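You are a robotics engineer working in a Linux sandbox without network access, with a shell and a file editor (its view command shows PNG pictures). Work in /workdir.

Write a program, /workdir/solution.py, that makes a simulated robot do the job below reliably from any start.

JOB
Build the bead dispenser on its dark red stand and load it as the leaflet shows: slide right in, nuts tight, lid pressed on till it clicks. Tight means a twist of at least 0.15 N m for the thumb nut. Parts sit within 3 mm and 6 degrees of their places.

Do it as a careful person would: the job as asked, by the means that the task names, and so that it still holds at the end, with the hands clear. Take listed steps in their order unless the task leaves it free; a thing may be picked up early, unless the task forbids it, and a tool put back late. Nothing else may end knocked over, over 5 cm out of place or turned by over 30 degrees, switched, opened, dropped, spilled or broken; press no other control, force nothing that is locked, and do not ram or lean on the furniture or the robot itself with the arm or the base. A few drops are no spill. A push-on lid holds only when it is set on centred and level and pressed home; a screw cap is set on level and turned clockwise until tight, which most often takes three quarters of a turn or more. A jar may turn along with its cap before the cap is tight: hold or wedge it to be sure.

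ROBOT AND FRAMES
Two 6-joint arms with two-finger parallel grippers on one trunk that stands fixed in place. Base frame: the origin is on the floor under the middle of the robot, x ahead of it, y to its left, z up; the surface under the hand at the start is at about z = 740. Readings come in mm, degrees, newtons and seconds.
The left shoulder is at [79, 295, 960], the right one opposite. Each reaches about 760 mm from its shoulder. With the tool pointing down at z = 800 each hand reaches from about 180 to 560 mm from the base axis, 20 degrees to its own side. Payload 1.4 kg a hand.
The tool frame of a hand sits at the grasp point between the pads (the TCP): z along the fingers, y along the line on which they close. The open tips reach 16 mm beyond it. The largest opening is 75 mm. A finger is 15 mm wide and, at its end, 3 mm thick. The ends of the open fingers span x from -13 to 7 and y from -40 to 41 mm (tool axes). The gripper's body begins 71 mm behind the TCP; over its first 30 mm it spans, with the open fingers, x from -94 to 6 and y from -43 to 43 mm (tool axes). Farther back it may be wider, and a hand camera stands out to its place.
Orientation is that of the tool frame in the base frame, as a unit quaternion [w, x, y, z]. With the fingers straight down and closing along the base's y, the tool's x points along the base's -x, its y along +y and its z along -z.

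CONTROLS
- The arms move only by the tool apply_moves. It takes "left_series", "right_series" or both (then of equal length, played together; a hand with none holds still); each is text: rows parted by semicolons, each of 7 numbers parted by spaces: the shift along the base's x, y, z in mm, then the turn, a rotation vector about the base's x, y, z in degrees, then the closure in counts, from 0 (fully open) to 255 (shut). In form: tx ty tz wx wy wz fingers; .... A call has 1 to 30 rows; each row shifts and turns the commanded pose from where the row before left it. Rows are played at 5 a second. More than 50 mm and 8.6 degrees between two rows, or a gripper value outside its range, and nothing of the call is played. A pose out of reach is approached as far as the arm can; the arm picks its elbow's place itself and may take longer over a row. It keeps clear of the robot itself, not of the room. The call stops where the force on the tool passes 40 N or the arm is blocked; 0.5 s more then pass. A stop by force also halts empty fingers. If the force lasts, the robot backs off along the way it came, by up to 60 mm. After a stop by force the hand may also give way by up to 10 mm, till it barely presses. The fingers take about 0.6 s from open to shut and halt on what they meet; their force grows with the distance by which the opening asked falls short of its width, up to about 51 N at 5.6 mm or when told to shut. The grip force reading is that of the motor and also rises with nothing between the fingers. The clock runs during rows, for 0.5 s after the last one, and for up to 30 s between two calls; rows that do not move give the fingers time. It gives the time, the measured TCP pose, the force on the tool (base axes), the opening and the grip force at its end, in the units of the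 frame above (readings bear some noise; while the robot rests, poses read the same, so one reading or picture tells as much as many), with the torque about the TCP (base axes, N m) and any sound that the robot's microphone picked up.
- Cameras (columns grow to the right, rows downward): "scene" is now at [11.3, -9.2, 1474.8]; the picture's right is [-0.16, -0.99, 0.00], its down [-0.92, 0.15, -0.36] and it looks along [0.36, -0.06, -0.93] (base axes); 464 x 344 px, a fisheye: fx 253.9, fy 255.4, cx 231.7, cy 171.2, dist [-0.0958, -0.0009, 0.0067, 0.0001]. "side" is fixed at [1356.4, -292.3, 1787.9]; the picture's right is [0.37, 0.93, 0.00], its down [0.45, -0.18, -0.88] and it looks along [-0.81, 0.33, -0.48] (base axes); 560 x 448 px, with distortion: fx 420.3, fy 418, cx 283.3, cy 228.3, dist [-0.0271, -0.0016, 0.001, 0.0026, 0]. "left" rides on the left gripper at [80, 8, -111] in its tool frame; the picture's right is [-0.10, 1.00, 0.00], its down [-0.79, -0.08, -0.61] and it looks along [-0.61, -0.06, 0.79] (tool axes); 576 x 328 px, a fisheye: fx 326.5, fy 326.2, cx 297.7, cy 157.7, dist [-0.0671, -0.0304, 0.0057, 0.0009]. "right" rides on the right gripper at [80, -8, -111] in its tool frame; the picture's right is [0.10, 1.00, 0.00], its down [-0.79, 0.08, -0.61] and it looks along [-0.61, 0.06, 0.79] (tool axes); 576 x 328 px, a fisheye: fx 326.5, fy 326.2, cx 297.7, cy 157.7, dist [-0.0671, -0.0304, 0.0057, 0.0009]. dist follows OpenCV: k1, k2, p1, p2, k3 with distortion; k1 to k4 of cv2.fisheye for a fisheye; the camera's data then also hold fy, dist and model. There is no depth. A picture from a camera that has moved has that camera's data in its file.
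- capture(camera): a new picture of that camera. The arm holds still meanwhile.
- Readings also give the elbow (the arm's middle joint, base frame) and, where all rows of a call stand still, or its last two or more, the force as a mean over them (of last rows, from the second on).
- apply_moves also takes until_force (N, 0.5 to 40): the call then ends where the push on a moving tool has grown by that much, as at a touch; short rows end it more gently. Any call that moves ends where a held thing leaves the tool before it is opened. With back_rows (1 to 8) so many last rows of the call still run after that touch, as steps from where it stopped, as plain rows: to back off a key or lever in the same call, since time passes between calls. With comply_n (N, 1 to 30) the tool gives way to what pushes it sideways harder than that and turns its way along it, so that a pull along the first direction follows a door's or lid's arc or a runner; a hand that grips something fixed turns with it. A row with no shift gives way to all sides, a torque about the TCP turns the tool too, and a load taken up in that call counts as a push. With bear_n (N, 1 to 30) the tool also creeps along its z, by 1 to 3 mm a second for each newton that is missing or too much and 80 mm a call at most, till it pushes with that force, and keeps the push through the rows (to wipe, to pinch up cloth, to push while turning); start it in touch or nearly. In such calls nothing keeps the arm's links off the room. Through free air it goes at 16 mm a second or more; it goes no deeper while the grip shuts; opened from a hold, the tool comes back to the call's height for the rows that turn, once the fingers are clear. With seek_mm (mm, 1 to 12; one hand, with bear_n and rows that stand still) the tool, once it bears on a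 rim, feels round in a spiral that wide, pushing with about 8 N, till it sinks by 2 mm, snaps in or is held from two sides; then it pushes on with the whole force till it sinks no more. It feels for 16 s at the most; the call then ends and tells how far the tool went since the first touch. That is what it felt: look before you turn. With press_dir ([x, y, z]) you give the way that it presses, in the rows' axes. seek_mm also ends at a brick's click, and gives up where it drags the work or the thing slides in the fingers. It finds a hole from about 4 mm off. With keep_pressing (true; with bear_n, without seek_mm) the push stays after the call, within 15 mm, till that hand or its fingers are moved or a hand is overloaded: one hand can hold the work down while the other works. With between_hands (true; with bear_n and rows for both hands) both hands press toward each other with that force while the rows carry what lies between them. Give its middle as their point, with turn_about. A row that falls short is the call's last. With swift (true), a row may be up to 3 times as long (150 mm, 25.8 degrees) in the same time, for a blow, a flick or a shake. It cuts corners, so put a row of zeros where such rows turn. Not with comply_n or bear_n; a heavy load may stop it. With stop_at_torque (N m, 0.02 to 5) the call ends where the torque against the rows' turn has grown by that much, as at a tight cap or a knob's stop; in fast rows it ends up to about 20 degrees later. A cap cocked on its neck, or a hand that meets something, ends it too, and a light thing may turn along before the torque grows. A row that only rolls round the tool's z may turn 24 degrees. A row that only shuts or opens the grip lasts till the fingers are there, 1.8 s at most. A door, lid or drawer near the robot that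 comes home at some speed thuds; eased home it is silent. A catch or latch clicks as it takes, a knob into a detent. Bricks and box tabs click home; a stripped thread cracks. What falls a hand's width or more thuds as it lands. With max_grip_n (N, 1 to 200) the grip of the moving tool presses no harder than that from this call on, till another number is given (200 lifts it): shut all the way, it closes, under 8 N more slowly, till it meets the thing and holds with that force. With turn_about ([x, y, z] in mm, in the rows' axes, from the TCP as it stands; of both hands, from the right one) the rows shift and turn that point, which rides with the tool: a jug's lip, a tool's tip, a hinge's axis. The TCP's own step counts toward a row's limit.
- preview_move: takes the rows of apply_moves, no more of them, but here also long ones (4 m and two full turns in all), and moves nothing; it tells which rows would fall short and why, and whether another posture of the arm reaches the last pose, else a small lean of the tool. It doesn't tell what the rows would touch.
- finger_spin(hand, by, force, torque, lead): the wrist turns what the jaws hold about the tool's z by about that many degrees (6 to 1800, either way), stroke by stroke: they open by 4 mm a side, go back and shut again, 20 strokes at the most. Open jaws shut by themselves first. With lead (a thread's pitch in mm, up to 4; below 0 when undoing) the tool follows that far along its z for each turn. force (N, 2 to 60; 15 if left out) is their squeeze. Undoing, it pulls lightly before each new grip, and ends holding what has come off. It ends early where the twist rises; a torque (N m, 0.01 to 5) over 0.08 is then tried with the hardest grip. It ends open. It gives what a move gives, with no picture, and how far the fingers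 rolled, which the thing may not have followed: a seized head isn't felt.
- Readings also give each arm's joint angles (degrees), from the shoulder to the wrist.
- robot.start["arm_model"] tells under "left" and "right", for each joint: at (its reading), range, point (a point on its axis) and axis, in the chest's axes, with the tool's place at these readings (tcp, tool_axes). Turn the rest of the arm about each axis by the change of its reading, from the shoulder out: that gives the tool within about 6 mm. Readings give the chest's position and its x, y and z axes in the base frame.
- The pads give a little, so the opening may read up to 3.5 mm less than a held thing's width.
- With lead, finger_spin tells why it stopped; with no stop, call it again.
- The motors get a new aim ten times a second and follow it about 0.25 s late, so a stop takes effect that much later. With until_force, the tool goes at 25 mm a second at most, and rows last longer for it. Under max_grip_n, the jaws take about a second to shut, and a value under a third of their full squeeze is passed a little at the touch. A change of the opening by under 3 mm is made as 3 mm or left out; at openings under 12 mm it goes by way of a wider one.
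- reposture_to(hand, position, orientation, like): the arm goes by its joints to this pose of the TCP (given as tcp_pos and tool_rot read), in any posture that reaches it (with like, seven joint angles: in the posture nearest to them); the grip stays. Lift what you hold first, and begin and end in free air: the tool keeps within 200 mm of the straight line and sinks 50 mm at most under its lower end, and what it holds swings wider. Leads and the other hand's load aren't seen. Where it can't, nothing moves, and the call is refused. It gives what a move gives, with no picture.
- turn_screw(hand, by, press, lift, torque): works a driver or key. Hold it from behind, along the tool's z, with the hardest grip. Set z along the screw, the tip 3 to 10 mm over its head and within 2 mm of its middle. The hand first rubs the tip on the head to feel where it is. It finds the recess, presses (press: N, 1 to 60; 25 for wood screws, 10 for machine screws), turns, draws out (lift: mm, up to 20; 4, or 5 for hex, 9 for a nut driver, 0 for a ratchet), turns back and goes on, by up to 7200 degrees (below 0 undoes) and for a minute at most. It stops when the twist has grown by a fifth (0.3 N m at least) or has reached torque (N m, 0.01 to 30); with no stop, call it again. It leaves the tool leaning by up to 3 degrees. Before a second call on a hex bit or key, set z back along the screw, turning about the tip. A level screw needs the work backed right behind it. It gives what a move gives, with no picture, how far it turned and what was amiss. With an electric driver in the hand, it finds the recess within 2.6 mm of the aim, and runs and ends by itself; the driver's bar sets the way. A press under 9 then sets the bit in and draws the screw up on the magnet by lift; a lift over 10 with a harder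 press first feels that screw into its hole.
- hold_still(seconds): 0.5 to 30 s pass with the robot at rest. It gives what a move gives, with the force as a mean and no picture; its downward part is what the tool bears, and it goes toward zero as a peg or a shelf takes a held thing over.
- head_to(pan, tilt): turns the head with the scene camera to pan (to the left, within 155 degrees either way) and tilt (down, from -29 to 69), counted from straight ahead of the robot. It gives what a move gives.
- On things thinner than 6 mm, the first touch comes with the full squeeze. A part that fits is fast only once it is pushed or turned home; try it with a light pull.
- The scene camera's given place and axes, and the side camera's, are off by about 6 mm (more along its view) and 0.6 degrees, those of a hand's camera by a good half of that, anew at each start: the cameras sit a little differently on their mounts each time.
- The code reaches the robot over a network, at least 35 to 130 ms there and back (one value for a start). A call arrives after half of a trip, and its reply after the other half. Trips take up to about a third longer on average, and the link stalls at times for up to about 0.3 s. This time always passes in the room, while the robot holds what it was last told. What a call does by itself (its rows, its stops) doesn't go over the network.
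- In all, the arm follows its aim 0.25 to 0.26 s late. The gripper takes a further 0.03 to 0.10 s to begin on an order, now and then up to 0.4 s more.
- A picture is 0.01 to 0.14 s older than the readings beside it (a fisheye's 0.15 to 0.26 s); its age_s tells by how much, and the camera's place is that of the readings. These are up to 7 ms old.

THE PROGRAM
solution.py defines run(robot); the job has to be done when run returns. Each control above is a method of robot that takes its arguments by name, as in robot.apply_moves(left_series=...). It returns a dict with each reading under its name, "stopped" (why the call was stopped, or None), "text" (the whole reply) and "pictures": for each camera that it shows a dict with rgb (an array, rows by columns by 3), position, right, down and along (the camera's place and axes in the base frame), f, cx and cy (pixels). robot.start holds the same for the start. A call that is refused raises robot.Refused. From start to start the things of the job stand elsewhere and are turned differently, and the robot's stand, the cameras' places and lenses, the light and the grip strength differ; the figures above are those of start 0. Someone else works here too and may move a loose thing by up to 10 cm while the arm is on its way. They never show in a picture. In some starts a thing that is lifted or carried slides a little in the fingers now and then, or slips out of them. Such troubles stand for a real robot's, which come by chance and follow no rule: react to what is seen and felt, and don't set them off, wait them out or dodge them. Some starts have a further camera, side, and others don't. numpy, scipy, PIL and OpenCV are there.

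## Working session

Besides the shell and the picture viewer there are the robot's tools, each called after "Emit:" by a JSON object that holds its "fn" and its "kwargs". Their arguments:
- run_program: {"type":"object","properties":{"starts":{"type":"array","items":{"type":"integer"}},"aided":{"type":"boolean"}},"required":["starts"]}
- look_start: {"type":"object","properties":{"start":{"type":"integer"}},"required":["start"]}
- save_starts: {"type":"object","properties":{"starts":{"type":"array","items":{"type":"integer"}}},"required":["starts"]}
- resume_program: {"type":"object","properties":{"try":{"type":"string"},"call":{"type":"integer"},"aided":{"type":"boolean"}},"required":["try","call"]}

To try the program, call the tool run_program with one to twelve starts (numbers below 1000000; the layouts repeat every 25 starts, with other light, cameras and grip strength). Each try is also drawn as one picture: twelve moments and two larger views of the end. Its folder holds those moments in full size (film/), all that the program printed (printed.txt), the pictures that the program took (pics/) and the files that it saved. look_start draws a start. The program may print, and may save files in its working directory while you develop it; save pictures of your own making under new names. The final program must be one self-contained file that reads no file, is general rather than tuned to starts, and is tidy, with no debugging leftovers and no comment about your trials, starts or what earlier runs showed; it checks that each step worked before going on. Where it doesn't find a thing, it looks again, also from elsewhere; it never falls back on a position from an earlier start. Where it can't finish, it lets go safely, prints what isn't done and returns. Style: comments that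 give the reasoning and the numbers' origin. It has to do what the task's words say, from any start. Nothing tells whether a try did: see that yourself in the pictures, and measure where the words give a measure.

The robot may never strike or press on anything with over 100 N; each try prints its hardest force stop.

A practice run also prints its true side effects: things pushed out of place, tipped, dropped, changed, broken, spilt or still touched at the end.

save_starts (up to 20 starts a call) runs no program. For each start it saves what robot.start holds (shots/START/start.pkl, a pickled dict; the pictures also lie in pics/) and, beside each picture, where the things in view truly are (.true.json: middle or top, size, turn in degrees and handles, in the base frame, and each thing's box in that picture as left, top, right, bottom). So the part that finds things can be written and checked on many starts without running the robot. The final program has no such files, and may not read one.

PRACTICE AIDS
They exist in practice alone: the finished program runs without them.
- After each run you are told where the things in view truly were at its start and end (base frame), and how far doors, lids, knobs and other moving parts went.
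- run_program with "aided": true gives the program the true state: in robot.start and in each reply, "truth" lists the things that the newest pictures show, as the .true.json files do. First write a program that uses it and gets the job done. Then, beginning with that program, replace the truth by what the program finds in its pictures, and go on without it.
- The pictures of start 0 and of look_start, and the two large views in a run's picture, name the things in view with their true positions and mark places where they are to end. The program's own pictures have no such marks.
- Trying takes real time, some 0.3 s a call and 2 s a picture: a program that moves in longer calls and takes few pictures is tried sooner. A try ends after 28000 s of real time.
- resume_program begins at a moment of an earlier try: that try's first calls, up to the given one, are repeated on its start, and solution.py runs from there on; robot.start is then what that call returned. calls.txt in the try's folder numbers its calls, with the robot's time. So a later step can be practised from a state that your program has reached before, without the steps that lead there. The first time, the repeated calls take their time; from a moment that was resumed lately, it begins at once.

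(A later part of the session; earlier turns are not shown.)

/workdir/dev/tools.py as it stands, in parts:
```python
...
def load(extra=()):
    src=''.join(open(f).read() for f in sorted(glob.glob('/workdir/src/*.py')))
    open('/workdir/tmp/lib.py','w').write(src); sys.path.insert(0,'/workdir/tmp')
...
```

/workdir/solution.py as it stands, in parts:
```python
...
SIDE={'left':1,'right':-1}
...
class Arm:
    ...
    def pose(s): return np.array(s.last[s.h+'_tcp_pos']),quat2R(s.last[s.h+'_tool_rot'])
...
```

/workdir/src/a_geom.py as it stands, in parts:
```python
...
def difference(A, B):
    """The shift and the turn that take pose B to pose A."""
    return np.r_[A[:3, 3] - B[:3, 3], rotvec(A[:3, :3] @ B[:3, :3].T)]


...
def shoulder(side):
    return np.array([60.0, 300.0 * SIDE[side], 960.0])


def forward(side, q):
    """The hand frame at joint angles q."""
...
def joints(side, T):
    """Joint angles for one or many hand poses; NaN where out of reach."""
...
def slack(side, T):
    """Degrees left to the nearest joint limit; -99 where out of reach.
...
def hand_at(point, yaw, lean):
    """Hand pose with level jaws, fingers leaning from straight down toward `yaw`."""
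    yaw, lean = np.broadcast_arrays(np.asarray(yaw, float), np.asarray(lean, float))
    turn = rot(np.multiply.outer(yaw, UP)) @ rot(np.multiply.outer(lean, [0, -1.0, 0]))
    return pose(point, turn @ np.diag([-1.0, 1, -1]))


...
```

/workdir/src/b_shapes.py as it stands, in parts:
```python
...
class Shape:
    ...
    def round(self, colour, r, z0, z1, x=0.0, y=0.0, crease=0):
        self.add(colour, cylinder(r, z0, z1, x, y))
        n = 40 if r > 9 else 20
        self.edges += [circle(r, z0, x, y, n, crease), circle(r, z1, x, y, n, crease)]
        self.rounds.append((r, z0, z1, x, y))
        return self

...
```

```bash
cd /workdir; cat dev/tools.py; cat dev/lib0.py; cat tmp/t.py; cat tmp/mont.py
```

```text
import sys,glob,json,pickle,os,time
import numpy as np, cv2
np.set_printoptions(precision=2,suppress=True,linewidth=170)
def load(extra=()):
    src=''.join(open(f).read() for f in sorted(glob.glob('/workdir/src/*.py')))
    open('/workdir/tmp/lib.py','w').write(src); sys.path.insert(0,'/workdir/tmp')
load()
from lib import *
def draw(v,shape,T,others=(),s=3,im=None,col=(0,255,0)):
    if im is None: im=cv2.resize((v.rgb[...,::-1]*255).astype(np.uint8),None,fx=s,fy=s,interpolation=cv2.INTER_CUBIC).copy()
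    E,_=v.visible_edges(shape,T,v.blockers(others))
    if len(E):
        for u in v.in_picture(E,T)[0]: cv2.circle(im,tuple(np.round((u+.5)*s-.5).astype(int)),1 if s>1.5 else 0,col,-1)
    return im
def crop(v,im,p,s=3,w=200,h=150,flip=True):
    u=(v.lens.project(apply(inv(v.T),p))*s).astype(int);B=max(w,h)*2
    im=cv2.copyMakeBorder(im,B,B,B,B,0);u=np.clip(u+B,[w,h],[im.shape[1]-w,im.shape[0]-h])
    o=im[u[1]-h:u[1]+h,u[0]-w:u[0]+w]
    return cv2.rotate(o,cv2.ROTATE_180).copy() if flip else o.copy()
def label(im,t): cv2.putText(im,t,(3,14),0,.45,(0,0,0),3);cv2.putText(im,t,(3,14),0,.45,(0,255,255),1);return im
def grid(ims,cols,out='/workdir/tmp/m.png'):
    h=max(i.shape[0] for i in ims);w=max(i.shape[1] for i in ims);rows=(len(ims)+cols-1)//cols
    M=np.zeros((rows*h,cols*w,3),np.uint8)
    for k,i in enumerate(ims): r,c=divmod(k,cols);M[r*h:r*h+i.shape[0],c*w:c*w+i.shape[1]]=i
    cv2.imwrite(out,M)
def read_pose(r,side):
    w,x,y,z=r[side+'_tool_rot'];return pose(r[side+'_tcp_pos'],Rotation.from_quat([x,y,z,w]).as_matrix())@PINCH
def truths(s):
    T={}
    for f in glob.glob(f'/workdir/shots/{s}/pics/*.true.json'):
        for t in json.load(open(f))['things']: T[(t['name'],tuple(t['centre']))]=t
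    return list(T.values())
import numpy as np, cv2, time, pickle
from scipy.spatial.transform import Rotation as Rot
np.set_printoptions(precision=2,suppress=True,linewidth=170)
def quat2R(q): return Rot.from_quat([q[1],q[2],q[3],q[0]]).as_matrix()
def R2quat(R):
    q=Rot.from_matrix(R).as_quat(); return [q[3],q[0],q[1],q[2]]
def rv(v): return Rot.from_rotvec(np.radians(v)).as_matrix()
def rz(a): return rv([0,0,a])
def logR(R): return np.degrees(Rot.from_matrix(R).as_rotvec())
def unit(v): v=np.asarray(v,float); return v/np.linalg.norm(v)
DOWN=np.diag([-1.,1,-1])
class Cam:
    def __init__(s,p):
        s.p=p; s.rgb=p.get('rgb'); s.pos=np.array(p['position'],float)
        R=np.array([p['right'],p['down'],p['along']],float).T
        u,_,v=np.linalg.svd(R); s.R=u@v
        s.fx=p['f'];s.fy=p.get('fy',p['f']);s.cx=p['cx'];s.cy=p['cy'];s.k=np.array(p['dist'],float);s.model=p['model']
    def project(s,P):
        c=(np.asarray(P,float)-s.pos)@s.R
        if s.model=='fisheye':
            r=np.hypot(c[...,0],c[...,1]);t=np.arctan2(r,c[...,2]);t2=t*t;k=s.k
            d=t*(1+t2*(k[0]+t2*(k[1]+t2*(k[2]+t2*k[3]))))/np.maximum(r,1e-9)
            x,y=c[...,0]*d,c[...,1]*d
        else:
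            a,b=c[...,0]/c[...,2],c[...,1]/c[...,2];r2=a*a+b*b;k=s.k
            g=1+r2*(k[0]+r2*(k[1]+r2*k[4]))
            x=a*g+2*k[2]*a*b+k[3]*(r2+2*a*a);y=b*g+k[2]*(r2+2*b*b)+2*k[3]*a*b
        return np.stack([s.fx*x+s.cx,s.fy*y+s.cy],-1)
    def ray(s,uv):
        uv=np.asarray(uv,float);x=(uv[...,0]-s.cx)/s.fx;y=(uv[...,1]-s.cy)/s.fy;k=s.k
        if s.model=='fisheye':
            d=np.hypot(x,y);t=d.copy()
            for _ in range(12):
                t2=t*t;t=d/(1+t2*(k[0]+t2*(k[1]+t2*(k[2]+t2*k[3]))))
            q=np.sin(t)/np.maximum(d,1e-9);c=np.stack([x*q,y*q,np.cos(t)],-1)
        else:
            a,b=x.copy(),y.copy()
            for _ in range(10):
                r2=a*a+b*b;g=1+r2*(k[0]+r2*(k[1]+r2*k[4]))
                a,b=(x-2*k[2]*a*b-k[3]*(r2+2*a*a))/g,(y-k[2]*(r2+2*b*b)-2*k[3]*a*b)/g
            c=np.stack([a,b,np.ones_like(a)],-1);c/=np.linalg.norm(c,axis=-1,keepdims=True)
        return c@s.R.T
    def on_z(s,uv,z):
        d=s.ray(uv);return s.pos+d*((z-s.pos[2])/d[...,2])[...,None]
SIDE={'left':1,'right':-1}
LO=np.array([-148,-88,2,-88,2,-118.]);HI=np.array([173,118,175,88,178,118.])
def ik(hand,p,R):
    sg=SIDE[hand];C=np.asarray(p,float)-166.3*R[:,2]-44*R[:,0]-[60,300*sg,960]
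    a=np.arctan2(C[1],C[0]);er=np.array([np.cos(a),np.sin(a),0]);n=np.array([-np.sin(a),np.cos(a),0]);ez=np.array([0,0,1.])
    z=R[:,2];phi=np.arctan2(z@er,z[2])%(2*np.pi);dl=np.arcsin(np.clip(z@n,-1,1))
    w=np.array([np.hypot(C[0],C[1])-20-74*np.sin(phi),C[2]-74*np.cos(phi)]);D=np.hypot(*w);L1,L2=264,252.24
    c=(D*D-L1*L1-L2*L2)/(2*L1*L2)
    if abs(c)>1: return None
    e=np.arccos(c);q2=np.arctan2(w[0],w[1])-np.arctan2(L2*np.sin(e),L1+L2*np.cos(e));q3=e+np.arctan2(60,245)
    x0=er*np.cos(phi)-ez*np.sin(phi);y0=np.cross(z,x0)
    roll=np.arctan2(R[:,0]@y0,R[:,0]@x0)
    return np.degrees([-sg*a,q2,q3,phi-q2-q3,np.pi/2+sg*dl,-roll])*[1,1,1,1,1,sg]
def margin(hand,p,R):
    q=ik(hand,p,R)
    return -99 if q is None else min((q-LO).min(),(HI-q).min())
class Arm:
    def __init__(s,robot,hand):
        s.r=robot;s.h=hand;s.last=robot.start;s.grip=0
        s.cp,s.cR=s.pose()
    def pose(s): return np.array(s.last[s.h+'_tcp_pos']),quat2R(s.last[s.h+'_tool_rot'])
    def rows(s,rows,**kw):
        txt='; '.join(' '.join(f'{v:.3f}' for v in r[:6])+f' {int(r[6])}' for r in rows)
        s.last=s.r.apply_moves(**{s.h+'_series':txt},**kw);return s.last
    def goto(s,p,R,step=40,grip=None,still=0,**kw):
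        if grip is not None:s.grip=grip
        p0,R0=s.pose();d=np.asarray(p,float)-p0;w=logR(R@R0.T)
        n=max(1,int(np.ceil(max(np.linalg.norm(d)/step,np.linalg.norm(w)/8))))
        return s.rows([[*(d/n),*(w/n),s.grip]]*n+[[0]*6+[s.grip]]*still,**kw)
def fk_frames(hand,q):
    sg=SIDE[hand]
    P=np.array([[60,300*sg,919],[80,300*sg,960],[80,300*sg,1224],[20,300*sg,1469],[20,300*sg,1543],[20,300*sg,1543.]])
    A=np.array([[0,0,-sg],[0,1,0],[0,1,0],[0,1,0],[-sg,0,0],[0,1,0.]])
    T=np.eye(4);ax=[];pt=[]
    for p,a,v in zip(P,A,q):
        ax.append(T[:3,:3]@a);pt.append(T[:3,:3]@p+T[:3,3]);R=rv(a*v);S=np.eye(4);S[:3,:3]=R;S[:3,3]=p-R@p;T=T@S
    T0=np.eye(4);T0[:3,:3]=np.array([[1,0,0],[0,0,sg],[0,-sg,0]]).T;T0[:3,3]=[64,133.7*sg,1543]
    return T@T0,np.array(pt),np.array(ax)
import sys; sys.path.insert(0,'/workdir/dev')
from tools import *
ST=stand_shape()
def find_stand(v):
    n,lab,stats,cen=cv2.connectedComponentsWithStats((v.looks[RED]>.5).astype(np.uint8));best=Fit(None)
    for k in range(1,n):
        p=v.on_level(cen[k],TABLE+50);d=norm(p-v.T[:3,3]);area=stats[k,4]*(d/v.lens.f[0])**2
        if not 2500<area<25000 or norm(p[:2])>950 or p[0]<100: continue
        for yaw in range(-180,1,20):
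            f=v.fit(ST,upright([p[0],p[1],TABLE],yaw),[20,20,3,.3,.3,15],spread=4)
            if f.count>60 and f.score>best.score: best=f
    return best
ims=[];S={}
for s in range(20):
    d=pickle.load(open(f'/workdir/shots/{s}/start.pkl','rb'));p=d['pictures']['scene'];v=View(p,camera_pose(p));t=time.time()
    f=find_stand(v)
    if f.T is None: print(s,'none');continue
    print(s,f.T[:3,3].round(),round(yaw_of(f.T),1),round(f.score,2),f.count,[int(radius(a,f.T[:3,3])) for a in SIDE],round(time.time()-t,1));S[s]=f.T
    ims.append(label(crop(v,draw(v,ST,f.T,s=4),f.T[:3,3],4,150,150,False),str(s)))
grid(ims,6);pickle.dump(S,open('/workdir/tmp/stands.pkl','wb'))
import sys, cv2, numpy as np
def mont(files, out, cols=3, s=1.0):
    ims=[cv2.imread(f) for f in files]
    ims=[cv2.resize(i,None,fx=s,fy=s,interpolation=cv2.INTER_CUBIC) for i in ims]
    h=max(i.shape[0] for i in ims); w=max(i.shape[1] for i in ims)
    rows=(len(ims)+cols-1)//cols
    M=np.zeros((rows*h,cols*w,3),np.uint8)
    for k,i in enumerate(ims):
        r,c=divmod(k,cols); M[r*h:r*h+i.shape[0],c*w:c*w+i.shape[1]]=i
        cv2.putText(M,files[k][-32:],(c*w+3,r*h+12),0,0.4,(0,255,255),1)
    cv2.imwrite(out,M)
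if __name__=='__main__':
    mont(sys.argv[4:],sys.argv[1],int(sys.argv[2]),float(sys.argv[3]))
```

View /workdir/start0/pics/000_scene.png

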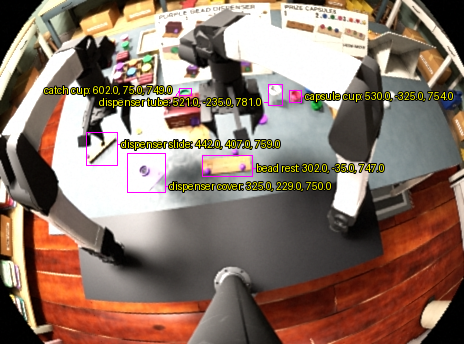

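View /workdir/start0/pics/000_side.png

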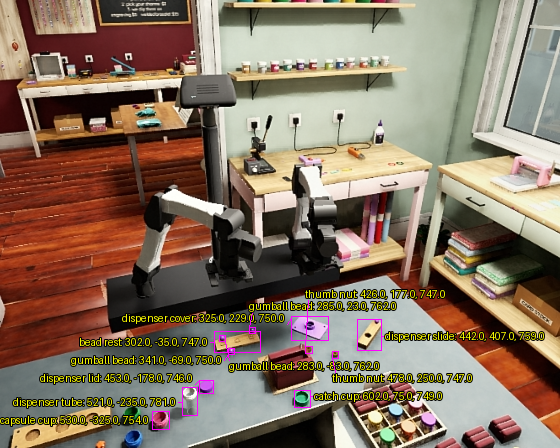

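```bash
cd /workdir; cat runs/005_start1/printed.txt | tail -60; ls runs/005_start1; python3 -c "
import json,glob
for f in sorted(glob.glob('shots/1/pics/*.true.json')):
    d=json.load(open(f)); print(f, d.keys())
    for t in d['things']: print(t)
    break
"
```

```text
[0, 0, 0] [268.0, 289.6, 999.3] 0.8
[1, 0, 0] [268.5, 289.7, 999.1] 1.6
[1, 0, 0] [268.7, 289.6, 998.8] 2.5
[1, 0, 0] [270.4, 288.9, 999.6] 3.3
[1, 0, 0] [271.6, 289.2, 999.6] 4.1
[-1, 0, 0] [271.5, 289.2, 999.6] 4.9
[-1, 0, 0] [271.1, 289.1, 999.6] 5.7
[-1, 0, 0] [269.7, 289.3, 999.3] 6.7
[-1, 0, 0] [268.8, 289.2, 999.2] 7.5
[0, 1, 0] [267.9, 289.9, 999.0] 8.3
[0, 1, 0] [268.2, 290.8, 998.9] 9.2
[0, 0, -1] [267.7, 290.7, 997.7] 10.0
[0, 0, -1] [268.0, 291.0, 997.2] 10.8
[0, 0, -1] [267.3, 291.0, 996.2] 11.7
[0, 0, 1] [266.9, 291.5, 996.8] 12.5
[0, 0, 1] [266.9, 291.3, 997.1] 13.4
no [554, 229, 820] -90 -15
 t 205.6 [330.2, 130.3, 960.3] [ 0.   -0.34  0.46] [28.4, 18.6, 0.0, 87.3, 73.9, 90.2, 28.9] [-3.1, 2.2, -1.3] None
200 16.0
170 25.0
128 37.1
64 55.9
0 75.0
['stopped', 'text', 'taken', 'truth', 'pictures']
calls.txt
film
film.png
log.pkl
pics
printed.txt
solution.py
shots/1/pics/000_left.true.json dict_keys(['time_s', 'things'])
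{'name': 'dispenser slide', 'centre': [447.0, 426.0, 759.0], 'size': [135.0, 34.0, 37.0], 'yaw': -155.0, 'tilt': 0, 'foot_top_z': [740.0, 777.0], 'box': [391, 91, 449, 172]}
{'name': 'dispenser cover', 'centre': [350.0, 213.0, 750.0], 'size': [116.0, 80.0, 21.0], 'yaw': 173.0, 'tilt': 0, 'foot_top_z': [740.0, 761.0], 'box': [214, 45, 291, 134]}
{'name': 'dispenser tube', 'centre': [323.0, 119.0, 781.0], 'size': [40.0, 40.0, 82.0], 'yaw': 13.0, 'tilt': 0, 'foot_top_z': [740.0, 822.0], 'box': [145, 75, 193, 130]}
{'name': 'catch cup', 'centre': [350.0, 33.0, 749.0], 'size': [44.0, 44.0, 19.0], 'yaw': -7.0, 'tilt': 0, 'foot_top_z': [740.0, 759.0], 'box': [119, 100, 150, 135]}
{'name': 'gumball bead', 'centre': [546.0, 98.0, 762.0], 'size': [20.0, 20.0, 20.0], 'yaw': -117.0, 'tilt': 0, 'foot_top_z': [752.0, 772.0]}
{'name': 'gumball bead', 'centre': [489.0, -46.0, 750.0], 'size': [20.0, 20.0, 20.0], 'yaw': 75.0, 'tilt': 0, 'foot_top_z': [740.0, 760.0], 'box': [127, 187, 139, 199]}
{'name': 'gumball bead', 'centre': [538.0, -101.0, 750.0], 'size': [20.0, 20.0, 20.0], 'yaw': -156.0, 'tilt': 0, 'foot_top_z': [740.0, 760.0], 'box': [118, 209, 128, 220]}
{'name': 'thumb nut', 'centre': [464.0, 340.0, 747.0], 'size': [22.0, 22.0, 14.0], 'yaw': -29.0, 'tilt': 0, 'foot_top_z': [740.0, 754.0], 'box': [355, 148, 372, 163]}
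{'name': 'dispenser lid', 'centre': [665.0, 137.0, 746.0], 'size': [42.0, 42.0, 13.0], 'yaw': 61.0, 'tilt': 0, 'foot_top_z': [740.0, 753.0], 'box': [246, 243, 260, 261]}
{'name': 'capsule cup', 'centre': [535.0, -248.0, 754.0], 'size': [44.0, 44.0, 28.0], 'yaw': -90.0, 'tilt': 0, 'foot_top_z': [740.0, 768.0], 'box': [66, 204, 86, 227]}
{'name': 'puffy flower charm', 'centre': [595.0, -335.0, 746.0], 'size': [23.0, 23.0, 12.0], 'yaw': -60.0, 'tilt': 0, 'foot_top_z': [740.0, 752.0], 'box': [66, 225, 75, 236]}
{'name': 'puffy heart charm', 'centre': [605.0, -400.0, 746.0], 'size': [23.0, 23.0, 12.0], 'yaw': -85.0, 'tilt': 0, 'foot_top_z': [740.0, 752.0], 'box': [56, 227, 64, 237]}
{'name': 'puffy butterfly charm', 'centre': [601.0, -460.0, 746.0], 'size': [20.0, 19.0, 12.0], 'yaw': -78.0, 'tilt': 0, 'foot_top_z': [740.0, 752.0], 'box': [44, 226, 52, 235]}
{'name': 'capsule cup', 'centre': [615.0, -250.0, 754.0], 'size': [44.0, 44.0, 28.0], 'yaw': -90.0, 'tilt': 0, 'foot_top_z': [740.0, 768.0], 'box': [84, 229, 103, 251]}
{'name': 'capsule cup', 'centre': [580.0, -175.0, 754.0], 'size': [44.0, 44.0, 28.0], 'yaw': -90.0, 'tilt': 0, 'foot_top_z': [740.0, 768.0], 'box': [96, 218, 118, 242]}
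{'name': 'bead rest', 'centre': [521.0, 51.0, 747.0], 'size': [150.0, 50.0, 15.0], 'yaw': -96.0, 'tilt': 0, 'foot_top_z': [740.0, 755.0], 'box': [144, 189, 233, 217]}
```

```bash
cd /workdir; ls runs/005_start1/pics | head -8; head -c 900 runs/005_start1/calls.txt; cat > build.sh <<'E'
#!/bin/bash
# ./build.sh            -> final file;  ./build.sh dev/a.py dev/b.py -> with dev files appended
cd /workdir; cat src/*.py "$@" > solution.py; python3 -m py_compile solution.py && wc -l solution.py
E
chmod +x build.sh
cat > dev/wrap.py <<'E'


# ---- dev harness
import pickle, os, time, traceback
np.set_printoptions(precision=2,suppress=True,linewidth=170)
class Logged:
    def __init__(s,robot,replay=None):
        s._r=robot; s.Refused=robot.Refused; s.start=robot.start; s.log=[('start',{},s._pack(robot.start))]; s.truth=robot.start.get('truth')
    def _pack(s,r):
        r=dict(r)
        if 'pictures' in r:
            r['pictures']={k:dict(p,rgb=cv2.imencode('.png',p['rgb'])[1].tobytes()) for k,p in r['pictures'].items()}
        return r
    def __getattr__(s,name):
        def call(**kw):
            try: r=getattr(s._r,name)(**kw)
            except s.Refused as e:
                s.log.append((name,kw,('refused',str(e)))); print('REFUSED',name,e); raise
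            s.log.append((name,kw,s._pack(r)))
            if 'truth' in r: s.truth=r['truth']
            return r
        return call
    def note(s,k,v): s.log.append(('note',k,v))
    def save(s): pickle.dump(s.log,open('log.pkl','wb'))
E
cat > dev/e2.py <<'E'

def read_pose(r,side):
    w,x,y,z=r[side+'_tool_rot'];return pose(r[side+'_tcp_pos'],Rotation.from_quat([x,y,z,w]).as_matrix())@PINCH
def run(robot):
    try: print('file access',os.getcwd(),os.listdir('/workdir')[:20])
    except Exception as e: print('no access',e)
    R=Logged(robot); t0=time.time(); print('wall',t0)
    aim={s:read_pose(R.start,s) for s in SIDE}
    def go(goals,n=None,still=1,tag=''):
        q0={s:joints(s,aim[s]) for s in SIDE}; ser={}
        if n is None: n=int(max(np.abs(goals[s]-q0[s]).max() for s in SIDE)/3.5)+1
        for s in SIDE:
            rows=[]
            for k in range(1,n+1):
                T=forward(s,q0[s]+(goals[s]-q0[s])*k/n); d=difference(T@inv(PINCH),aim[s]@inv(PINCH)); aim[s]=T
                rows.append(' '.join(f'{v:.3f}' for v in d)+' 255')
            ser[s+'_series']='; '.join(rows+['0 0 0 0 0 0 255']*still)
        r=R.apply_moves(**ser); R.note(tag,{s:aim[s].copy() for s in SIDE})
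        if r['stopped']: print('stopped',r['stopped'])
        return r
    def at(s,r,b,z,dy,lean):
        b=b*SIDE[s]; p=shoulder(s)+r*np.array([np.cos(np.radians(b)),np.sin(np.radians(b)),0]); p[2]=z
        return joints(s,hand_at(p,b+dy*SIDE[s],lean))
    for s in SIDE: print(s,joints(s,aim[s]),R.start[s+'_joint angles'],difference(forward(s,joints(s,aim[s])),aim[s]))
    rng=np.random.default_rng(0)
    q={s:at(s,300,20,980,0,0) for s in SIDE}; go(q,tag='far')
    q={s:at(s,540,25,930,0,35) for s in SIDE}; go(q,tag='far')
    for d in [1]*6+[-1]*14+[1]*14:
        q={s:q[s]+d*np.array([.08,.08,.08,.3,.3,.3]) for s in SIDE}; go(q,still=0,tag='stair')
    for k in range(24):
        while 1:
            a=(rng.uniform(300,600),rng.uniform(15,35),rng.uniform(900,980),rng.uniform(-40,40),rng.uniform(0,45))
            q={s:at(s,*a) for s in SIDE}
            if np.isfinite(q['left']).all() and slack('left',forward('left',q['left']))>4: break
        go(q,tag='far')
        if k%3==0: R.hold_still(seconds=1); R.note('hold',{s:aim[s].copy() for s in SIDE})
        q={s:q[s]+rng.normal(0,1,6)*[.5,.5,.5,1,1,1] for s in SIDE}; go(q,tag='near')
    print('wall',time.time(),time.time()-t0); R.save()
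E
./build.sh dev/wrap.py dev/e2.py
```

```text
000_left.json
000_left.png
000_right.json
000_right.png
000_scene.json
000_scene.png
000_side.json
000_side.png
1 0.8 s apply_moves
2 1.6 s apply_moves
3 2.5 s apply_moves
4 3.3 s apply_moves
5 4.1 s apply_moves
6 4.9 s apply_moves
7 5.7 s apply_moves
8 6.7 s apply_moves
9 7.5 s apply_moves
10 8.3 s apply_moves
11 9.2 s apply_moves
12 10.0 s apply_moves
13 10.8 s apply_moves
14 11.7 s apply_moves
15 12.5 s apply_moves
16 13.4 s apply_moves
17 15.0 s apply_moves
18 16.6 s apply_moves
19 16.7 s capture
20 18.0 s apply_moves
21 20.2 s apply_moves
22 22.0 s apply_moves
23 22.1 s capture
24 23.4 s apply_moves
25 27.2 s apply_moves
26 28.8 s apply_moves
27 28.9 s capture
28 30.2 s apply_moves
29 35.0 s apply_moves
30 36.7 s apply_moves
31 36.8 s capture
32 38.0 s apply_moves
33 42.8 s apply_moves
34 44.5 s apply_moves
35 44.6 s capture
36 45.8 s apply_moves
37 50.7 s apply_moves
38 52.3 s apply_moves
39 52.4 s capture
40 53.5 s apply_moves
41 56.9 s apply_moves
42 58.8 s apply_moves
43 58.9 s capture
44666 solution.py
```

Emit:
{"fn": "run_program", "kwargs": {"starts": [1,2,3], "aided": true}}

```text
start 1: the program ran to its end; ended at 150 s after 92 calls; force stops 0; side effects: none; picture: runs/006_start1/film.png
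truly, at the start (base frame, mm): dispenser slide middle [447.0, 426.0, 759.0], turned -155.0 degrees; dispenser cover middle [350.0, 213.0, 750.0], turned 173.0 degrees; dispenser tube middle [323.0, 119.0, 781.0], turned 13.0 degrees; catch cup middle [350.0, 33.0, 749.0], turned -7.0 degrees; gumball bead middle [546.0, 98.0, 762.0], turned -117.0 degrees; gumball bead middle [489.0, -46.0, 750.0], turned 75.0 degrees; gumball bead middle [538.0, -101.0, 750.0], turned -156.0 degrees; thumb nut middle [464.0, 340.0, 747.0], turned -29.0 degrees; dispenser lid middle [665.0, 137.0, 746.0], turned 61.0 degrees; capsule cup middle [535.0, -248.0, 754.0], turned -90.0 degrees; puffy flower charm middle [595.0, -335.0, 746.0], turned -60.0 degrees; puffy heart charm middle [605.0, -400.0, 746.0], turned -85.0 degrees; puffy butterfly charm middle [601.0, -460.0, 746.0], turned -78.0 degrees; capsule cup middle [615.0, -250.0, 754.0], turned -90.0 degrees; capsule cup middle [580.0, -175.0, 754.0], turned -90.0 degrees; bead rest middle [521.0, 51.0, 747.0], turned -96.0 degrees
truly, at the end (base frame, mm): dispenser slide middle [447.0, 426.0, 759.0], turned -155.0 degrees; dispenser cover middle [350.0, 213.0, 750.0], turned 173.0 degrees; dispenser tube middle [323.0, 119.0, 781.0], turned 13.0 degrees; catch cup middle [350.0, 33.0, 749.0], turned -7.0 degrees; gumball bead middle [489.0, -46.0, 750.0], turned 75.0 degrees; gumball bead middle [538.0, -101.0, 750.0], turned -156.0 degrees; thumb nut middle [464.0, 340.0, 747.0], turned -29.0 degrees; dispenser lid middle [665.0, 137.0, 746.0], turned 61.0 degrees; puffy butterfly charm middle [601.0, -460.0, 746.0], turned -78.0 degrees; puffy heart charm middle [605.0, -400.0, 746.0], turned -85.0 degrees; puffy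 flower charm middle [595.0, -335.0, 746.0], turned -60.0 degrees; capsule cup middle [535.0, -248.0, 754.0], turned -90.0 degrees; capsule cup middle [615.0, -250.0, 754.0], turned -90.0 degrees; capsule leaflet middle [809.0, -380.0, 873.0], turned -90.0 degrees; finished sample tray middle [804.0, 440.0, 782.0], turned 90.0 degrees; capsule cup middle [580.0, -175.0, 754.0], turned -90.0 degrees
file access /workdir/runs/006_start1 ['src', 'NOTES.md', 'shots', 'solution.py', 'dev', 'tmp', 'build.sh', '__pycache__', 'pics', 'start0', 'runs']
wall 1798206790.5795202
left [  2.2   -4.22 104.28  79.94  89.66   1.97] [2.2, -4.3, 0.0, 104.3, 79.9, 89.7, 2.0] [-0. -0. -0. -0. -0.  0.]
right [-16.76   6.12  94.18  79.79  90.5  -16.53] [-16.7, 6.2, 0.0, 94.1, 79.8, 90.5, -16.5] [-0.  0. -0.  0.  0. -0.]
wall 1798206977.0119138 186.43239378929138

start 2: the program ran to its end; ended at 145 s after 92 calls; force stops 0; side effects: none; picture: runs/006_start2/film.png
truly, at the start (base frame, mm): dispenser slide middle [445.0, 218.0, 759.0], turned 172.0 degrees; dispenser cover middle [643.0, 270.0, 750.0], turned -59.0 degrees; dispenser tube middle [526.0, -206.0, 781.0], turned 151.0 degrees; catch cup middle [576.0, -349.0, 749.0], turned 116.0 degrees; gumball bead middle [418.0, -58.0, 762.0], turned -36.0 degrees; gumball bead middle [382.0, -129.0, 750.0], turned 36.0 degrees; gumball bead middle [472.0, -279.0, 750.0], turned 12.0 degrees; thumb nut middle [493.0, 161.0, 747.0], turned 75.0 degrees; thumb nut middle [682.0, 97.0, 747.0], turned -153.0 degrees; dispenser lid middle [636.0, -162.0, 746.0], turned 64.0 degrees; bead rest middle [425.0, -131.0, 747.0], turned -76.0 degrees; capsule cup middle [585.0, -498.0, 754.0], turned -90.0 degrees
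truly, at the end (base frame, mm): dispenser slide middle [445.0, 218.0, 759.0], turned 172.0 degrees; dispenser cover middle [643.0, 270.0, 750.0], turned -59.0 degrees; dispenser tube middle [526.0, -206.0, 781.0], turned 151.0 degrees; catch cup middle [576.0, -349.0, 749.0], turned 116.0 degrees; gumball bead middle [418.0, -58.0, 762.0], turned -36.0 degrees; gumball bead middle [382.0, -129.0, 750.0], turned 36.0 degrees; gumball bead middle [472.0, -279.0, 750.0], turned 12.0 degrees; thumb nut middle [493.0, 161.0, 747.0], turned 75.0 degrees; thumb nut middle [682.0, 97.0, 747.0], turned -153.0 degrees; dispenser lid middle [636.0, -162.0, 746.0], turned 64.0 degrees; capsule cup middle [585.0, -498.0, 754.0], turned -90.0 degrees; puffy flower charm middle [644.0, -585.0, 746.0], turned -60.0 degrees; capsule cup middle [630.0, -425.0, 754.0], turned -90.0 degrees; capsule cup middle [665.0, -500.0, 754.0], turned -90.0 degrees; puffy heart charm middle [655.0, -650.0, 746.0], turned -85.0 degrees; puffy butterfly charm middle [651.0, -710.0, 746.0], turned -78.0 degrees
file access /workdir/runs/006_start2 ['src', 'NOTES.md', 'shots', 'solution.py', 'dev', 'tmp', 'build.sh', '__pycache__', 'pics', 'start0', 'runs']
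wall 1798206790.7220497
left [29.91 13.77 84.67 81.39 89.7  29.57] [29.8, 13.7, 0.0, 84.7, 81.4, 89.7, 29.5] [ 0. -0. -0. -0. -0. -0.]
right [-37.29   4.16  95.99  79.5   90.46 -36.94] [-37.3, 4.2, 0.0, 95.9, 79.5, 90.5, -37.0] [-0.  0.  0.  0.  0.  0.]
wall 1798206968.7222297 178.0001802444458

start 3: the program ran to its end; ended at 149 s after 92 calls; force stops 0; side effects: none; picture: runs/006_start3/film.png
truly, at the start (base frame, mm): dispenser slide middle [402.0, 277.0, 759.0], turned 88.0 degrees; dispenser cover middle [628.0, 183.0, 750.0], turned 76.0 degrees; dispenser tube middle [552.0, -107.0, 781.0], turned 164.0 degrees; catch cup middle [306.0, -82.0, 749.0], turned -45.0 degrees; gumball bead middle [492.0, -2.0, 754.0], turned -109.0 degrees; gumball bead middle [452.0, -139.0, 762.0], turned -141.0 degrees; gumball bead middle [405.0, -196.0, 750.0], turned 139.0 degrees; thumb nut middle [413.0, 54.0, 747.0], turned -170.0 degrees; thumb nut middle [518.0, 218.0, 747.0], turned -85.0 degrees; dispenser lid middle [491.0, -271.0, 746.0], turned 12.0 degrees; capsule cup middle [535.0, -448.0, 754.0], turned -90.0 degrees; capsule cup middle [580.0, -375.0, 754.0], turned -90.0 degrees; puffy flower charm middle [594.0, -535.0, 746.0], turned -60.0 degrees; capsule cup middle [615.0, -450.0, 754.0], turned -90.0 degrees; bead rest middle [470.0, -152.0, 747.0], turned -92.0 degrees; puffy heart charm middle [605.0, -600.0, 746.0], turned -85.0 degrees
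truly, at the end (base frame, mm): dispenser slide middle [402.0, 277.0, 759.0], turned 88.0 degrees; dispenser cover middle [628.0, 183.0, 750.0], turned 76.0 degrees; dispenser tube middle [552.0, -107.0, 781.0], turned 164.0 degrees; catch cup middle [306.0, -82.0, 749.0], turned -45.0 degrees; gumball bead middle [452.0, -139.0, 762.0], turned -141.0 degrees; gumball bead middle [405.0, -196.0, 750.0], turned 139.0 degrees; thumb nut middle [413.0, 54.0, 747.0], turned -170.0 degrees; thumb nut middle [518.0, 218.0, 747.0], turned -85.0 degrees; dispenser lid middle [491.0, -271.0, 746.0], turned 12.0 degrees; capsule cup middle [535.0, -448.0, 754.0], turned -90.0 degrees; puffy flower charm middle [594.0, -535.0, 746.0], turned -60.0 degrees; puffy heart charm middle [605.0, -600.0, 746.0], turned -85.0 degrees; capsule cup middle [615.0, -450.0, 754.0], turned -90.0 degrees; puffy butterfly charm middle [601.0, -660.0, 746.0], turned -78.0 degrees; capsule cup middle [580.0, -375.0, 754.0], turned -90.0 degrees; capsule leaflet middle [808.0, -580.0, 873.0], turned -90.0 degrees
file access /workdir/runs/006_start3 ['src', 'NOTES.md', 'shots', 'solution.py', 'dev', 'tmp', 'build.sh', '__pycache__', 'pics', 'start0', 'runs']
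wall 1798206790.6065004
left [27.23  9.22 90.15 80.32 90.16 26.88] [27.2, 9.2, 0.0, 90.2, 80.3, 90.1, 27.0] [-0.  0.  0. -0.  0.  0.]
right [-29.33   4.49  95.75  79.38  90.44 -28.99] [-29.3, 4.5, 0.0, 95.7, 79.4, 90.5, -28.9] [-0.  0. -0.  0.  0.  0.]
wall 1798206973.2094007 182.60290026664734
```

```bash
cd /workdir; ls runs; grep -h wall runs/00[678]*/printed.txt
```

```text
002_start1
003_start1
004_start1
005_start1
006_start1
006_start2
006_start3
wall 1798206790.5795202
wall 1798206977.0119138 186.43239378929138
wall 1798206790.7220497
wall 1798206968.7222297 178.0001802444458
wall 1798206790.6065004
wall 1798206973.2094007 182.60290026664734
```

```bash
cd /workdir; cat > tmp/t.py <<'E'
import sys; sys.path.insert(0,'/workdir/dev')
from tools import *
for st in (1,2):
  L=pickle.load(open(f'runs/006_start{st}/log.pkl','rb'))
  for s in SIDE:
    D=[(L[i][1],joints(s,L[i][2][s]),joints(s,read_pose(L[i-1][2],s)),L[i-1][2]) for i in range(len(L)) if L[i][0]=='note']
    S=[d for d in D if d[0]=='stair']
    if s=='left' and st==1:
        for d in S: print(d[1]-S[0][1],d[2]-S[0][2],d[1]-d[2],d[3][s+'_force'])
    lag=np.array([d[1]-d[2] for d in S]); print(st,s,'fw',lag[-4:].mean(0),'bw',lag[16:20].mean(0))
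    if s=='left' and st==1:
      for a,b in zip(D[35:60],D[36:]): print(b[0],(b[1]-a[1]).round(1),'lag',b[1]-b[2],'q',b[1].round())
E
python3 tmp/t.py; python3 -c "
import pickle;L=pickle.load(open('/workdir/runs/006_start1/log.pkl','rb'));print(L[5][2]['text'])"
```

```text
[0. 0. 0. 0. 0. 0.] [0. 0. 0. 0. 0. 0.] [-0.03  0.28 -0.51  0.25  0.26  0.16] [1.5, 1.2, 0.5]
[0.08 0.08 0.08 0.3  0.3  0.3 ] [ 0.03  0.19 -0.25  0.27  0.24  0.19] [ 0.02  0.17 -0.18  0.28  0.32  0.27] [0.8, -1.2, 0.5]
[0.16 0.16 0.16 0.6  0.6  0.6 ] [0.14 0.16 0.48 0.23 0.81 0.69] [-0.01  0.27 -0.83  0.62  0.05  0.07] [0.6, -0.3, 1.2]
[0.24 0.24 0.24 0.9  0.9  0.9 ] [0.24 0.34 0.   0.71 1.19 0.91] [-0.03  0.17 -0.27  0.44 -0.03  0.15] [-3.6, -1.9, -0.1]
[0.32 0.32 0.32 1.2  1.2  1.2 ] [0.41 0.4  0.3  0.92 1.52 1.08] [-0.12  0.2  -0.49  0.53 -0.07  0.28] [2.3, 1.4, 0.3]
[0.4 0.4 0.4 1.5 1.5 1.5] [ 0.3   0.58 -0.15  1.79  1.62  1.53] [ 0.07  0.1   0.04 -0.04  0.13  0.13] [-7.3, -2.8, -2.1]
[0.32 0.32 0.32 1.2  1.2  1.2 ] [ 0.24  0.51 -0.32  1.7   1.49  1.39] [ 0.05  0.09  0.13 -0.25 -0.04 -0.03] [5.6, 3.0, 1.4]
[0.24 0.24 0.24 0.9  0.9  0.9 ] [ 0.23  0.57 -0.51  1.58  1.45  1.41] [-0.02 -0.05  0.24 -0.43 -0.29 -0.35] [-2.5, -1.0, -0.7]
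[0.16 0.16 0.16 0.6  0.6  0.6 ] [ 0.22  0.59 -0.48  1.31  1.23  1.23] [-0.09 -0.16  0.13 -0.46 -0.37 -0.47] [-1.9, -2.6, -0.6]
[0.08 0.08 0.08 0.3  0.3  0.3 ] [ 0.14  0.42 -0.44  0.7   1.01  0.66] [-0.09 -0.07  0.01 -0.15 -0.45 -0.2 ] [5.3, 2.2, 0.8]
[0. 0. 0. 0. 0. 0.] [ 0.12  0.51 -0.71  0.68  0.78  0.47] [-0.15 -0.23  0.2  -0.43 -0.52 -0.31] [-2.4, -2.2, -1.7]
[-0.08 -0.08 -0.08 -0.3  -0.3  -0.3 ] [-0.13  0.15 -0.19 -0.09  0.15  0.32] [ 0.02  0.05 -0.4   0.04 -0.2  -0.46] [6.2, 2.3, 0.5]
[-0.16 -0.16 -0.16 -0.6  -0.6  -0.6 ] [-0.09  0.21 -0.33 -0.03  0.14 -0.13] [-0.1  -0.09 -0.34 -0.31 -0.48 -0.31] [-0.4, -1.6, -1.8]
[-0.24 -0.24 -0.24 -0.9  -0.9  -0.9 ] [-0.21  0.14 -0.42 -0.81 -0.17 -0.34] [-0.06 -0.1  -0.33  0.16 -0.47 -0.4 ] [-1.5, -0.8, -1.6]
[-0.32 -0.32 -0.32 -1.2  -1.2  -1.2 ] [-0.33  0.03 -0.96 -0.83 -0.59 -0.65] [-0.02 -0.07  0.13 -0.12 -0.35 -0.39] [-2.7, -2.8, -1.7]
[-0.4 -0.4 -0.4 -1.5 -1.5 -1.5] [-0.38 -0.02 -0.74 -1.24 -0.84 -0.82] [-0.05 -0.11 -0.17 -0.01 -0.41 -0.52] [-0.5, -1.3, -0.8]
[-0.48 -0.48 -0.48 -1.8  -1.8  -1.8 ] [-0.48 -0.09 -0.78 -1.53 -1.38 -1.33] [-0.03 -0.11 -0.21 -0.02 -0.16 -0.31] [-2.9, -0.9, -1.6]
[-0.56 -0.56 -0.56 -2.1  -2.1  -2.1 ] [-0.45  0.02 -1.26 -1.31 -1.36 -1.54] [-0.14 -0.3   0.19 -0.54 -0.49 -0.4 ] [-0.2, -1.5, -0.4]
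[-0.64 -0.64 -0.64 -2.4  -2.4  -2.4 ] [-0.57 -0.43 -0.66 -2.22 -1.81 -1.83] [-0.1   0.07 -0.49  0.07 -0.33 -0.41] [7.8, 3.2, 1.3]
[-0.72 -0.72 -0.72 -2.7  -2.7  -2.7 ] [-0.57 -0.45 -0.81 -2.7  -1.93 -2.09] [-0.18  0.01 -0.42  0.25 -0.51 -0.45] [4.1, 1.3, 0.1]
[-0.64 -0.64 -0.64 -2.4  -2.4  -2.4 ] [-0.62 -0.45 -0.74 -2.75 -2.07 -2.09] [-0.05  0.08 -0.41  0.6  -0.08 -0.15] [0.9, 0.1, 0.3]
[-0.56 -0.56 -0.56 -2.1  -2.1  -2.1 ] [-0.43 -0.36 -0.61 -2.25 -1.77 -1.94] [-0.16  0.08 -0.46  0.41 -0.07 -0.  ] [-3.5, -0.9, -2.1]
[-0.48 -0.48 -0.48 -1.8  -1.8  -1.8 ] [-0.4  -0.42 -0.36 -2.34 -1.48 -1.54] [-0.11  0.22 -0.63  0.79 -0.06 -0.1 ] [-4.5, -2.2, -2.2]
[-0.4 -0.4 -0.4 -1.5 -1.5 -1.5] [-0.26 -0.44 -0.27 -2.14 -1.07 -1.42] [-0.17  0.32 -0.64  0.89 -0.17  0.08] [1.8, 0.5, 0.8]
[-0.32 -0.32 -0.32 -1.2  -1.2  -1.2 ] [-0.4  -0.24 -0.8  -1.14 -1.15 -1.24] [ 0.05  0.19 -0.03  0.19  0.21  0.2 ] [-3.1, -1.3, -0.7]
[-0.24 -0.24 -0.24 -0.9  -0.9  -0.9 ] [-0.27 -0.19 -0.42 -0.82 -0.6  -0.97] [ 0.    0.23 -0.33  0.17 -0.05  0.23] [-6.4, -2.7, -1.1]
[-0.16 -0.16 -0.16 -0.6  -0.6  -0.6 ] [-0.33 -0.09 -0.59 -0.6  -0.61 -0.67] [ 0.14  0.2  -0.08  0.25  0.27  0.23] [2.1, 1.6, 1.9]
[-0.08 -0.08 -0.08 -0.3  -0.3  -0.3 ] [-0.12 -0.11  0.45 -0.84 -0.11 -0.29] [ 0.01  0.31 -1.04  0.79  0.07  0.15] [-3.0, -0.5, -1.8]
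[-0. -0.  0. -0.  0. -0.] [-0.11 -0.16  0.22 -0.36  0.11 -0.12] [ 0.08  0.44 -0.73  0.61  0.14  0.27] [2.4, 1.8, 2.1]
[0.08 0.08 0.08 0.3  0.3  0.3 ] [ 0.06  0.09 -0.11  0.2   0.5   0.26] [-0.01  0.27 -0.32  0.36  0.06  0.2 ] [-0.4, -0.3, 0.0]
[0.16 0.16 0.16 0.6  0.6  0.6 ] [0.07 0.05 0.3  0.11 0.89 0.5 ] [ 0.06  0.38 -0.65  0.74 -0.03  0.26] [1.1, 1.1, 1.3]
[0.24 0.24 0.24 0.9  0.9  0.9 ] [0.11 0.13 0.35 0.58 1.11 0.8 ] [ 0.1   0.38 -0.62  0.58  0.04  0.26] [-6.2, -2.8, -0.9]
[0.32 0.32 0.32 1.2  1.2  1.2 ] [0.29 0.15 0.67 0.67 1.47 1.11] [ 0.    0.45 -0.86  0.78 -0.02  0.25] [3.1, 1.2, 2.1]
[0.4 0.4 0.4 1.5 1.5 1.5] [0.24 0.48 0.16 1.25 1.5  1.39] [ 0.13  0.2  -0.27  0.5   0.26  0.27] [-5.8, -2.2, -0.9]
1 left fw [ 0.07  0.35 -0.6   0.65  0.06  0.26] bw [-0.11 -0.08 -0.23 -0.06 -0.37 -0.39]
far [ -1.5  -6.8  15.   -4.  -26.4 -39.9] lag [-0.11  0.19 -0.62  0.5  -0.57 -0.46] q [-26.  31.  84.  37.  65. -38.]
hold [0. 0. 0. 0. 0. 0.] lag [-0.07  0.11 -0.42  0.31 -0.45 -0.43] q [-26.  31.  84.  37.  65. -38.]
near [ 0.2  0.7  0.5 -0.7 -1.3 -0.6] lag [-0.02  0.36 -0.25 -0.05 -0.39 -0.44] q [-26.  32.  84.  36.  64. -39.]
far [ -4.2 -11.7  10.6 -15.7  17.9  30.6] lag [-0.16 -0.31  0.19 -0.35 -0.03  0.25] q [-30.  20.  95.  20.  82.  -8.]
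near [-0.5 -0.2  0.1 -1.  -0.2 -0.2] lag [-0.16 -0.21  0.11 -0.51 -0.23  0.03] q [-30.  20.  95.  19.  82.  -8.]
far [  4.1   5.3 -11.9  37.   10.2  15.6] lag [-0.06 -0.09  0.13 -0.    0.07 -0.  ] q [-26.  25.  83.  56.  92.   7.]
near [ 0.1 -0.2  0.7  2.   1.8  1.3] lag [-0.11  0.12 -0.15  0.17 -0.08  0.06] q [-26.  25.  84.  58.  94.   9.]
far [ -5.7   5.3  -6.7  -0.8 -14.6 -44.1] lag [-0.06  0.07 -0.01 -0.19 -0.24 -0.17] q [-32.  31.  77.  57.  79. -35.]
hold [0. 0. 0. 0. 0. 0.] lag [-0.06  0.07 -0.01 -0.19 -0.24 -0.17] q [-32.  31.  77.  57.  79. -35.]
near [-0.6  0.9 -0.2  0.3 -0.3  1.6] lag [-0.16  0.04  0.08 -0.02 -0.44  0.1 ] q [-33.  31.  77.  58.  79. -34.]
far [  9.3   9.5 -10.2 -29.7  19.   42. ] lag [ 0.23  0.33 -0.33 -0.47  0.42  0.23] q [-23.  41.  67.  28.  98.   8.]
near [-0.3  0.5  0.   2.   0.2 -0.6] lag [ 0.15  0.56 -0.69  0.45  0.3   0.02] q [-24.  41.  67.  30.  98.   7.]
far [-5.8  3.1  0.  -0.3 14.8 18.4] lag [-0.04  0.36 -0.39 -0.09  0.17 -0.05] q [-29.  45.  67.  30. 113.  26.]
near [-0.4  0.1  0.5  0.2 -0.6 -1.3] lag [-0.11  0.3  -0.4   0.01 -0.26 -0.58] q [-30.  45.  67.  30. 112.  25.]
far [ 14.6 -19.6  16.8  -1.  -21.6 -23.6] lag [ 0.   -0.53  0.86 -0.61 -0.08 -0.36] q [-15.  25.  84.  29.  91.   1.]
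hold [0. 0. 0. 0. 0. 0.] lag [ 0.01 -0.51  0.8  -0.57 -0.08 -0.35] q [-15.  25.  84.  29.  91.   1.]
near [-0.4  0.7  0.4  0.8  1.2  0.8] lag [-0.18  0.21  0.27  0.15  0.11 -0.08] q [-16.  26.  84.  30.  92.   2.]
far [-15.2   3.4 -12.4  35.6   8.   34.5] lag [-0.1   0.03  0.17 -0.05  0.11  0.16] q [-31.  29.  72.  65. 100.  36.]
near [ 0.6 -1.2  0.6  0.3  0.4  0.4] lag [-0.09 -0.38  0.33 -0.23  0.2   0.15] q [-30.  28.  73.  66. 100.  37.]
far [  7.7 -42.1  63.6 -48.2   4.1 -20.1] lag [-0.16 -0.11  0.22 -0.64 -0.06 -0.51] q [-22. -14. 136.  18. 105.  16.]
near [-0.  -0.7  0.2 -0.1 -1.2 -2.4] lag [-0.34 -0.13  0.33 -0.69 -0.56 -0.52] q [-22. -15. 136.  17. 103.  14.]
far [ -3.1  60.5 -85.2  32.4  13.2  20.2] lag [-0.06  0.18 -0.02  0.14 -0.01  0.29] q [-26.  46.  51.  50. 117.  34.]
hold [0. 0. 0. 0. 0. 0.] lag [-0.06  0.18 -0.02  0.14 -0.01  0.29] q [-26.  46.  51.  50. 117.  34.]
near [-0.7  0.5 -1.  -0.2 -0.2 -1. ] lag [ 0.02  0.19 -0.   -0.25 -0.07 -0.14] q [-26.  46.  50.  50. 116.  33.]
far [  3.8 -15.4  30.5  -0.9  -9.7   5.4] lag [-0.03 -0.38  0.33 -0.32 -0.31 -0.03] q [-22.  31.  81.  49. 107.  39.]
1 right fw [-0.03  0.23 -0.19  0.3   0.12  0.2 ] bw [-0.18  0.02 -0.15 -0.   -0.38 -0.51]
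2 left fw [ 0.13  0.13 -0.12  0.26  0.34  0.39] bw [ 0.01  0.   -0.22 -0.1  -0.24 -0.45]
2 right fw [ 0.04  0.05 -0.02  0.2   0.22  0.43] bw [-0.08 -0.07 -0.07 -0.13 -0.25 -0.25]
clock: 6.3
left_tcp_pos: [543.4, 524.3, 934.6]
left_tool_rot: [0.29, -0.207, 0.932, 0.064]
left_force: [1.5, 1.2, 0.5]
left_ft_torque: [-0.02, 0.04, -0.04]
left_opening: 0.0
left_grip_force: 39.0
left_joint angles: [-24.9, 37.4, 0.0, 69.1, 38.8, 90.1, 0.2]
left_elbow: [224.0, 376.0, 1170.1]
right_tcp_pos: [544.2, -525.1, 937.0]
right_tool_rot: [0.29, 0.207, 0.932, -0.066]
right_force: [-4.2, 1.0, -1.3]
right_ft_torque: [-0.03, -0.06, 0.01]
right_opening: 0.0
right_grip_force: 39.0
right_joint angles: [-24.8, 37.8, 0.0, 67.9, 39.7, 90.3, 0.1]
right_elbow: [225.0, -376.1, 1168.9]
left joints allow a turn about the tool's z of: [120.0, -120.0]
right joints allow a turn about the tool's z of: [120.0, -120.0]
chest position: [-0.2, 0.1, 959.9]
chest axes: [[1.0, 0.0, 0.0], [0.0, 1.0, 0.0], [0.0, 0.0, 1.0]]
head pan, tilt: [2.2, 38.1]
```

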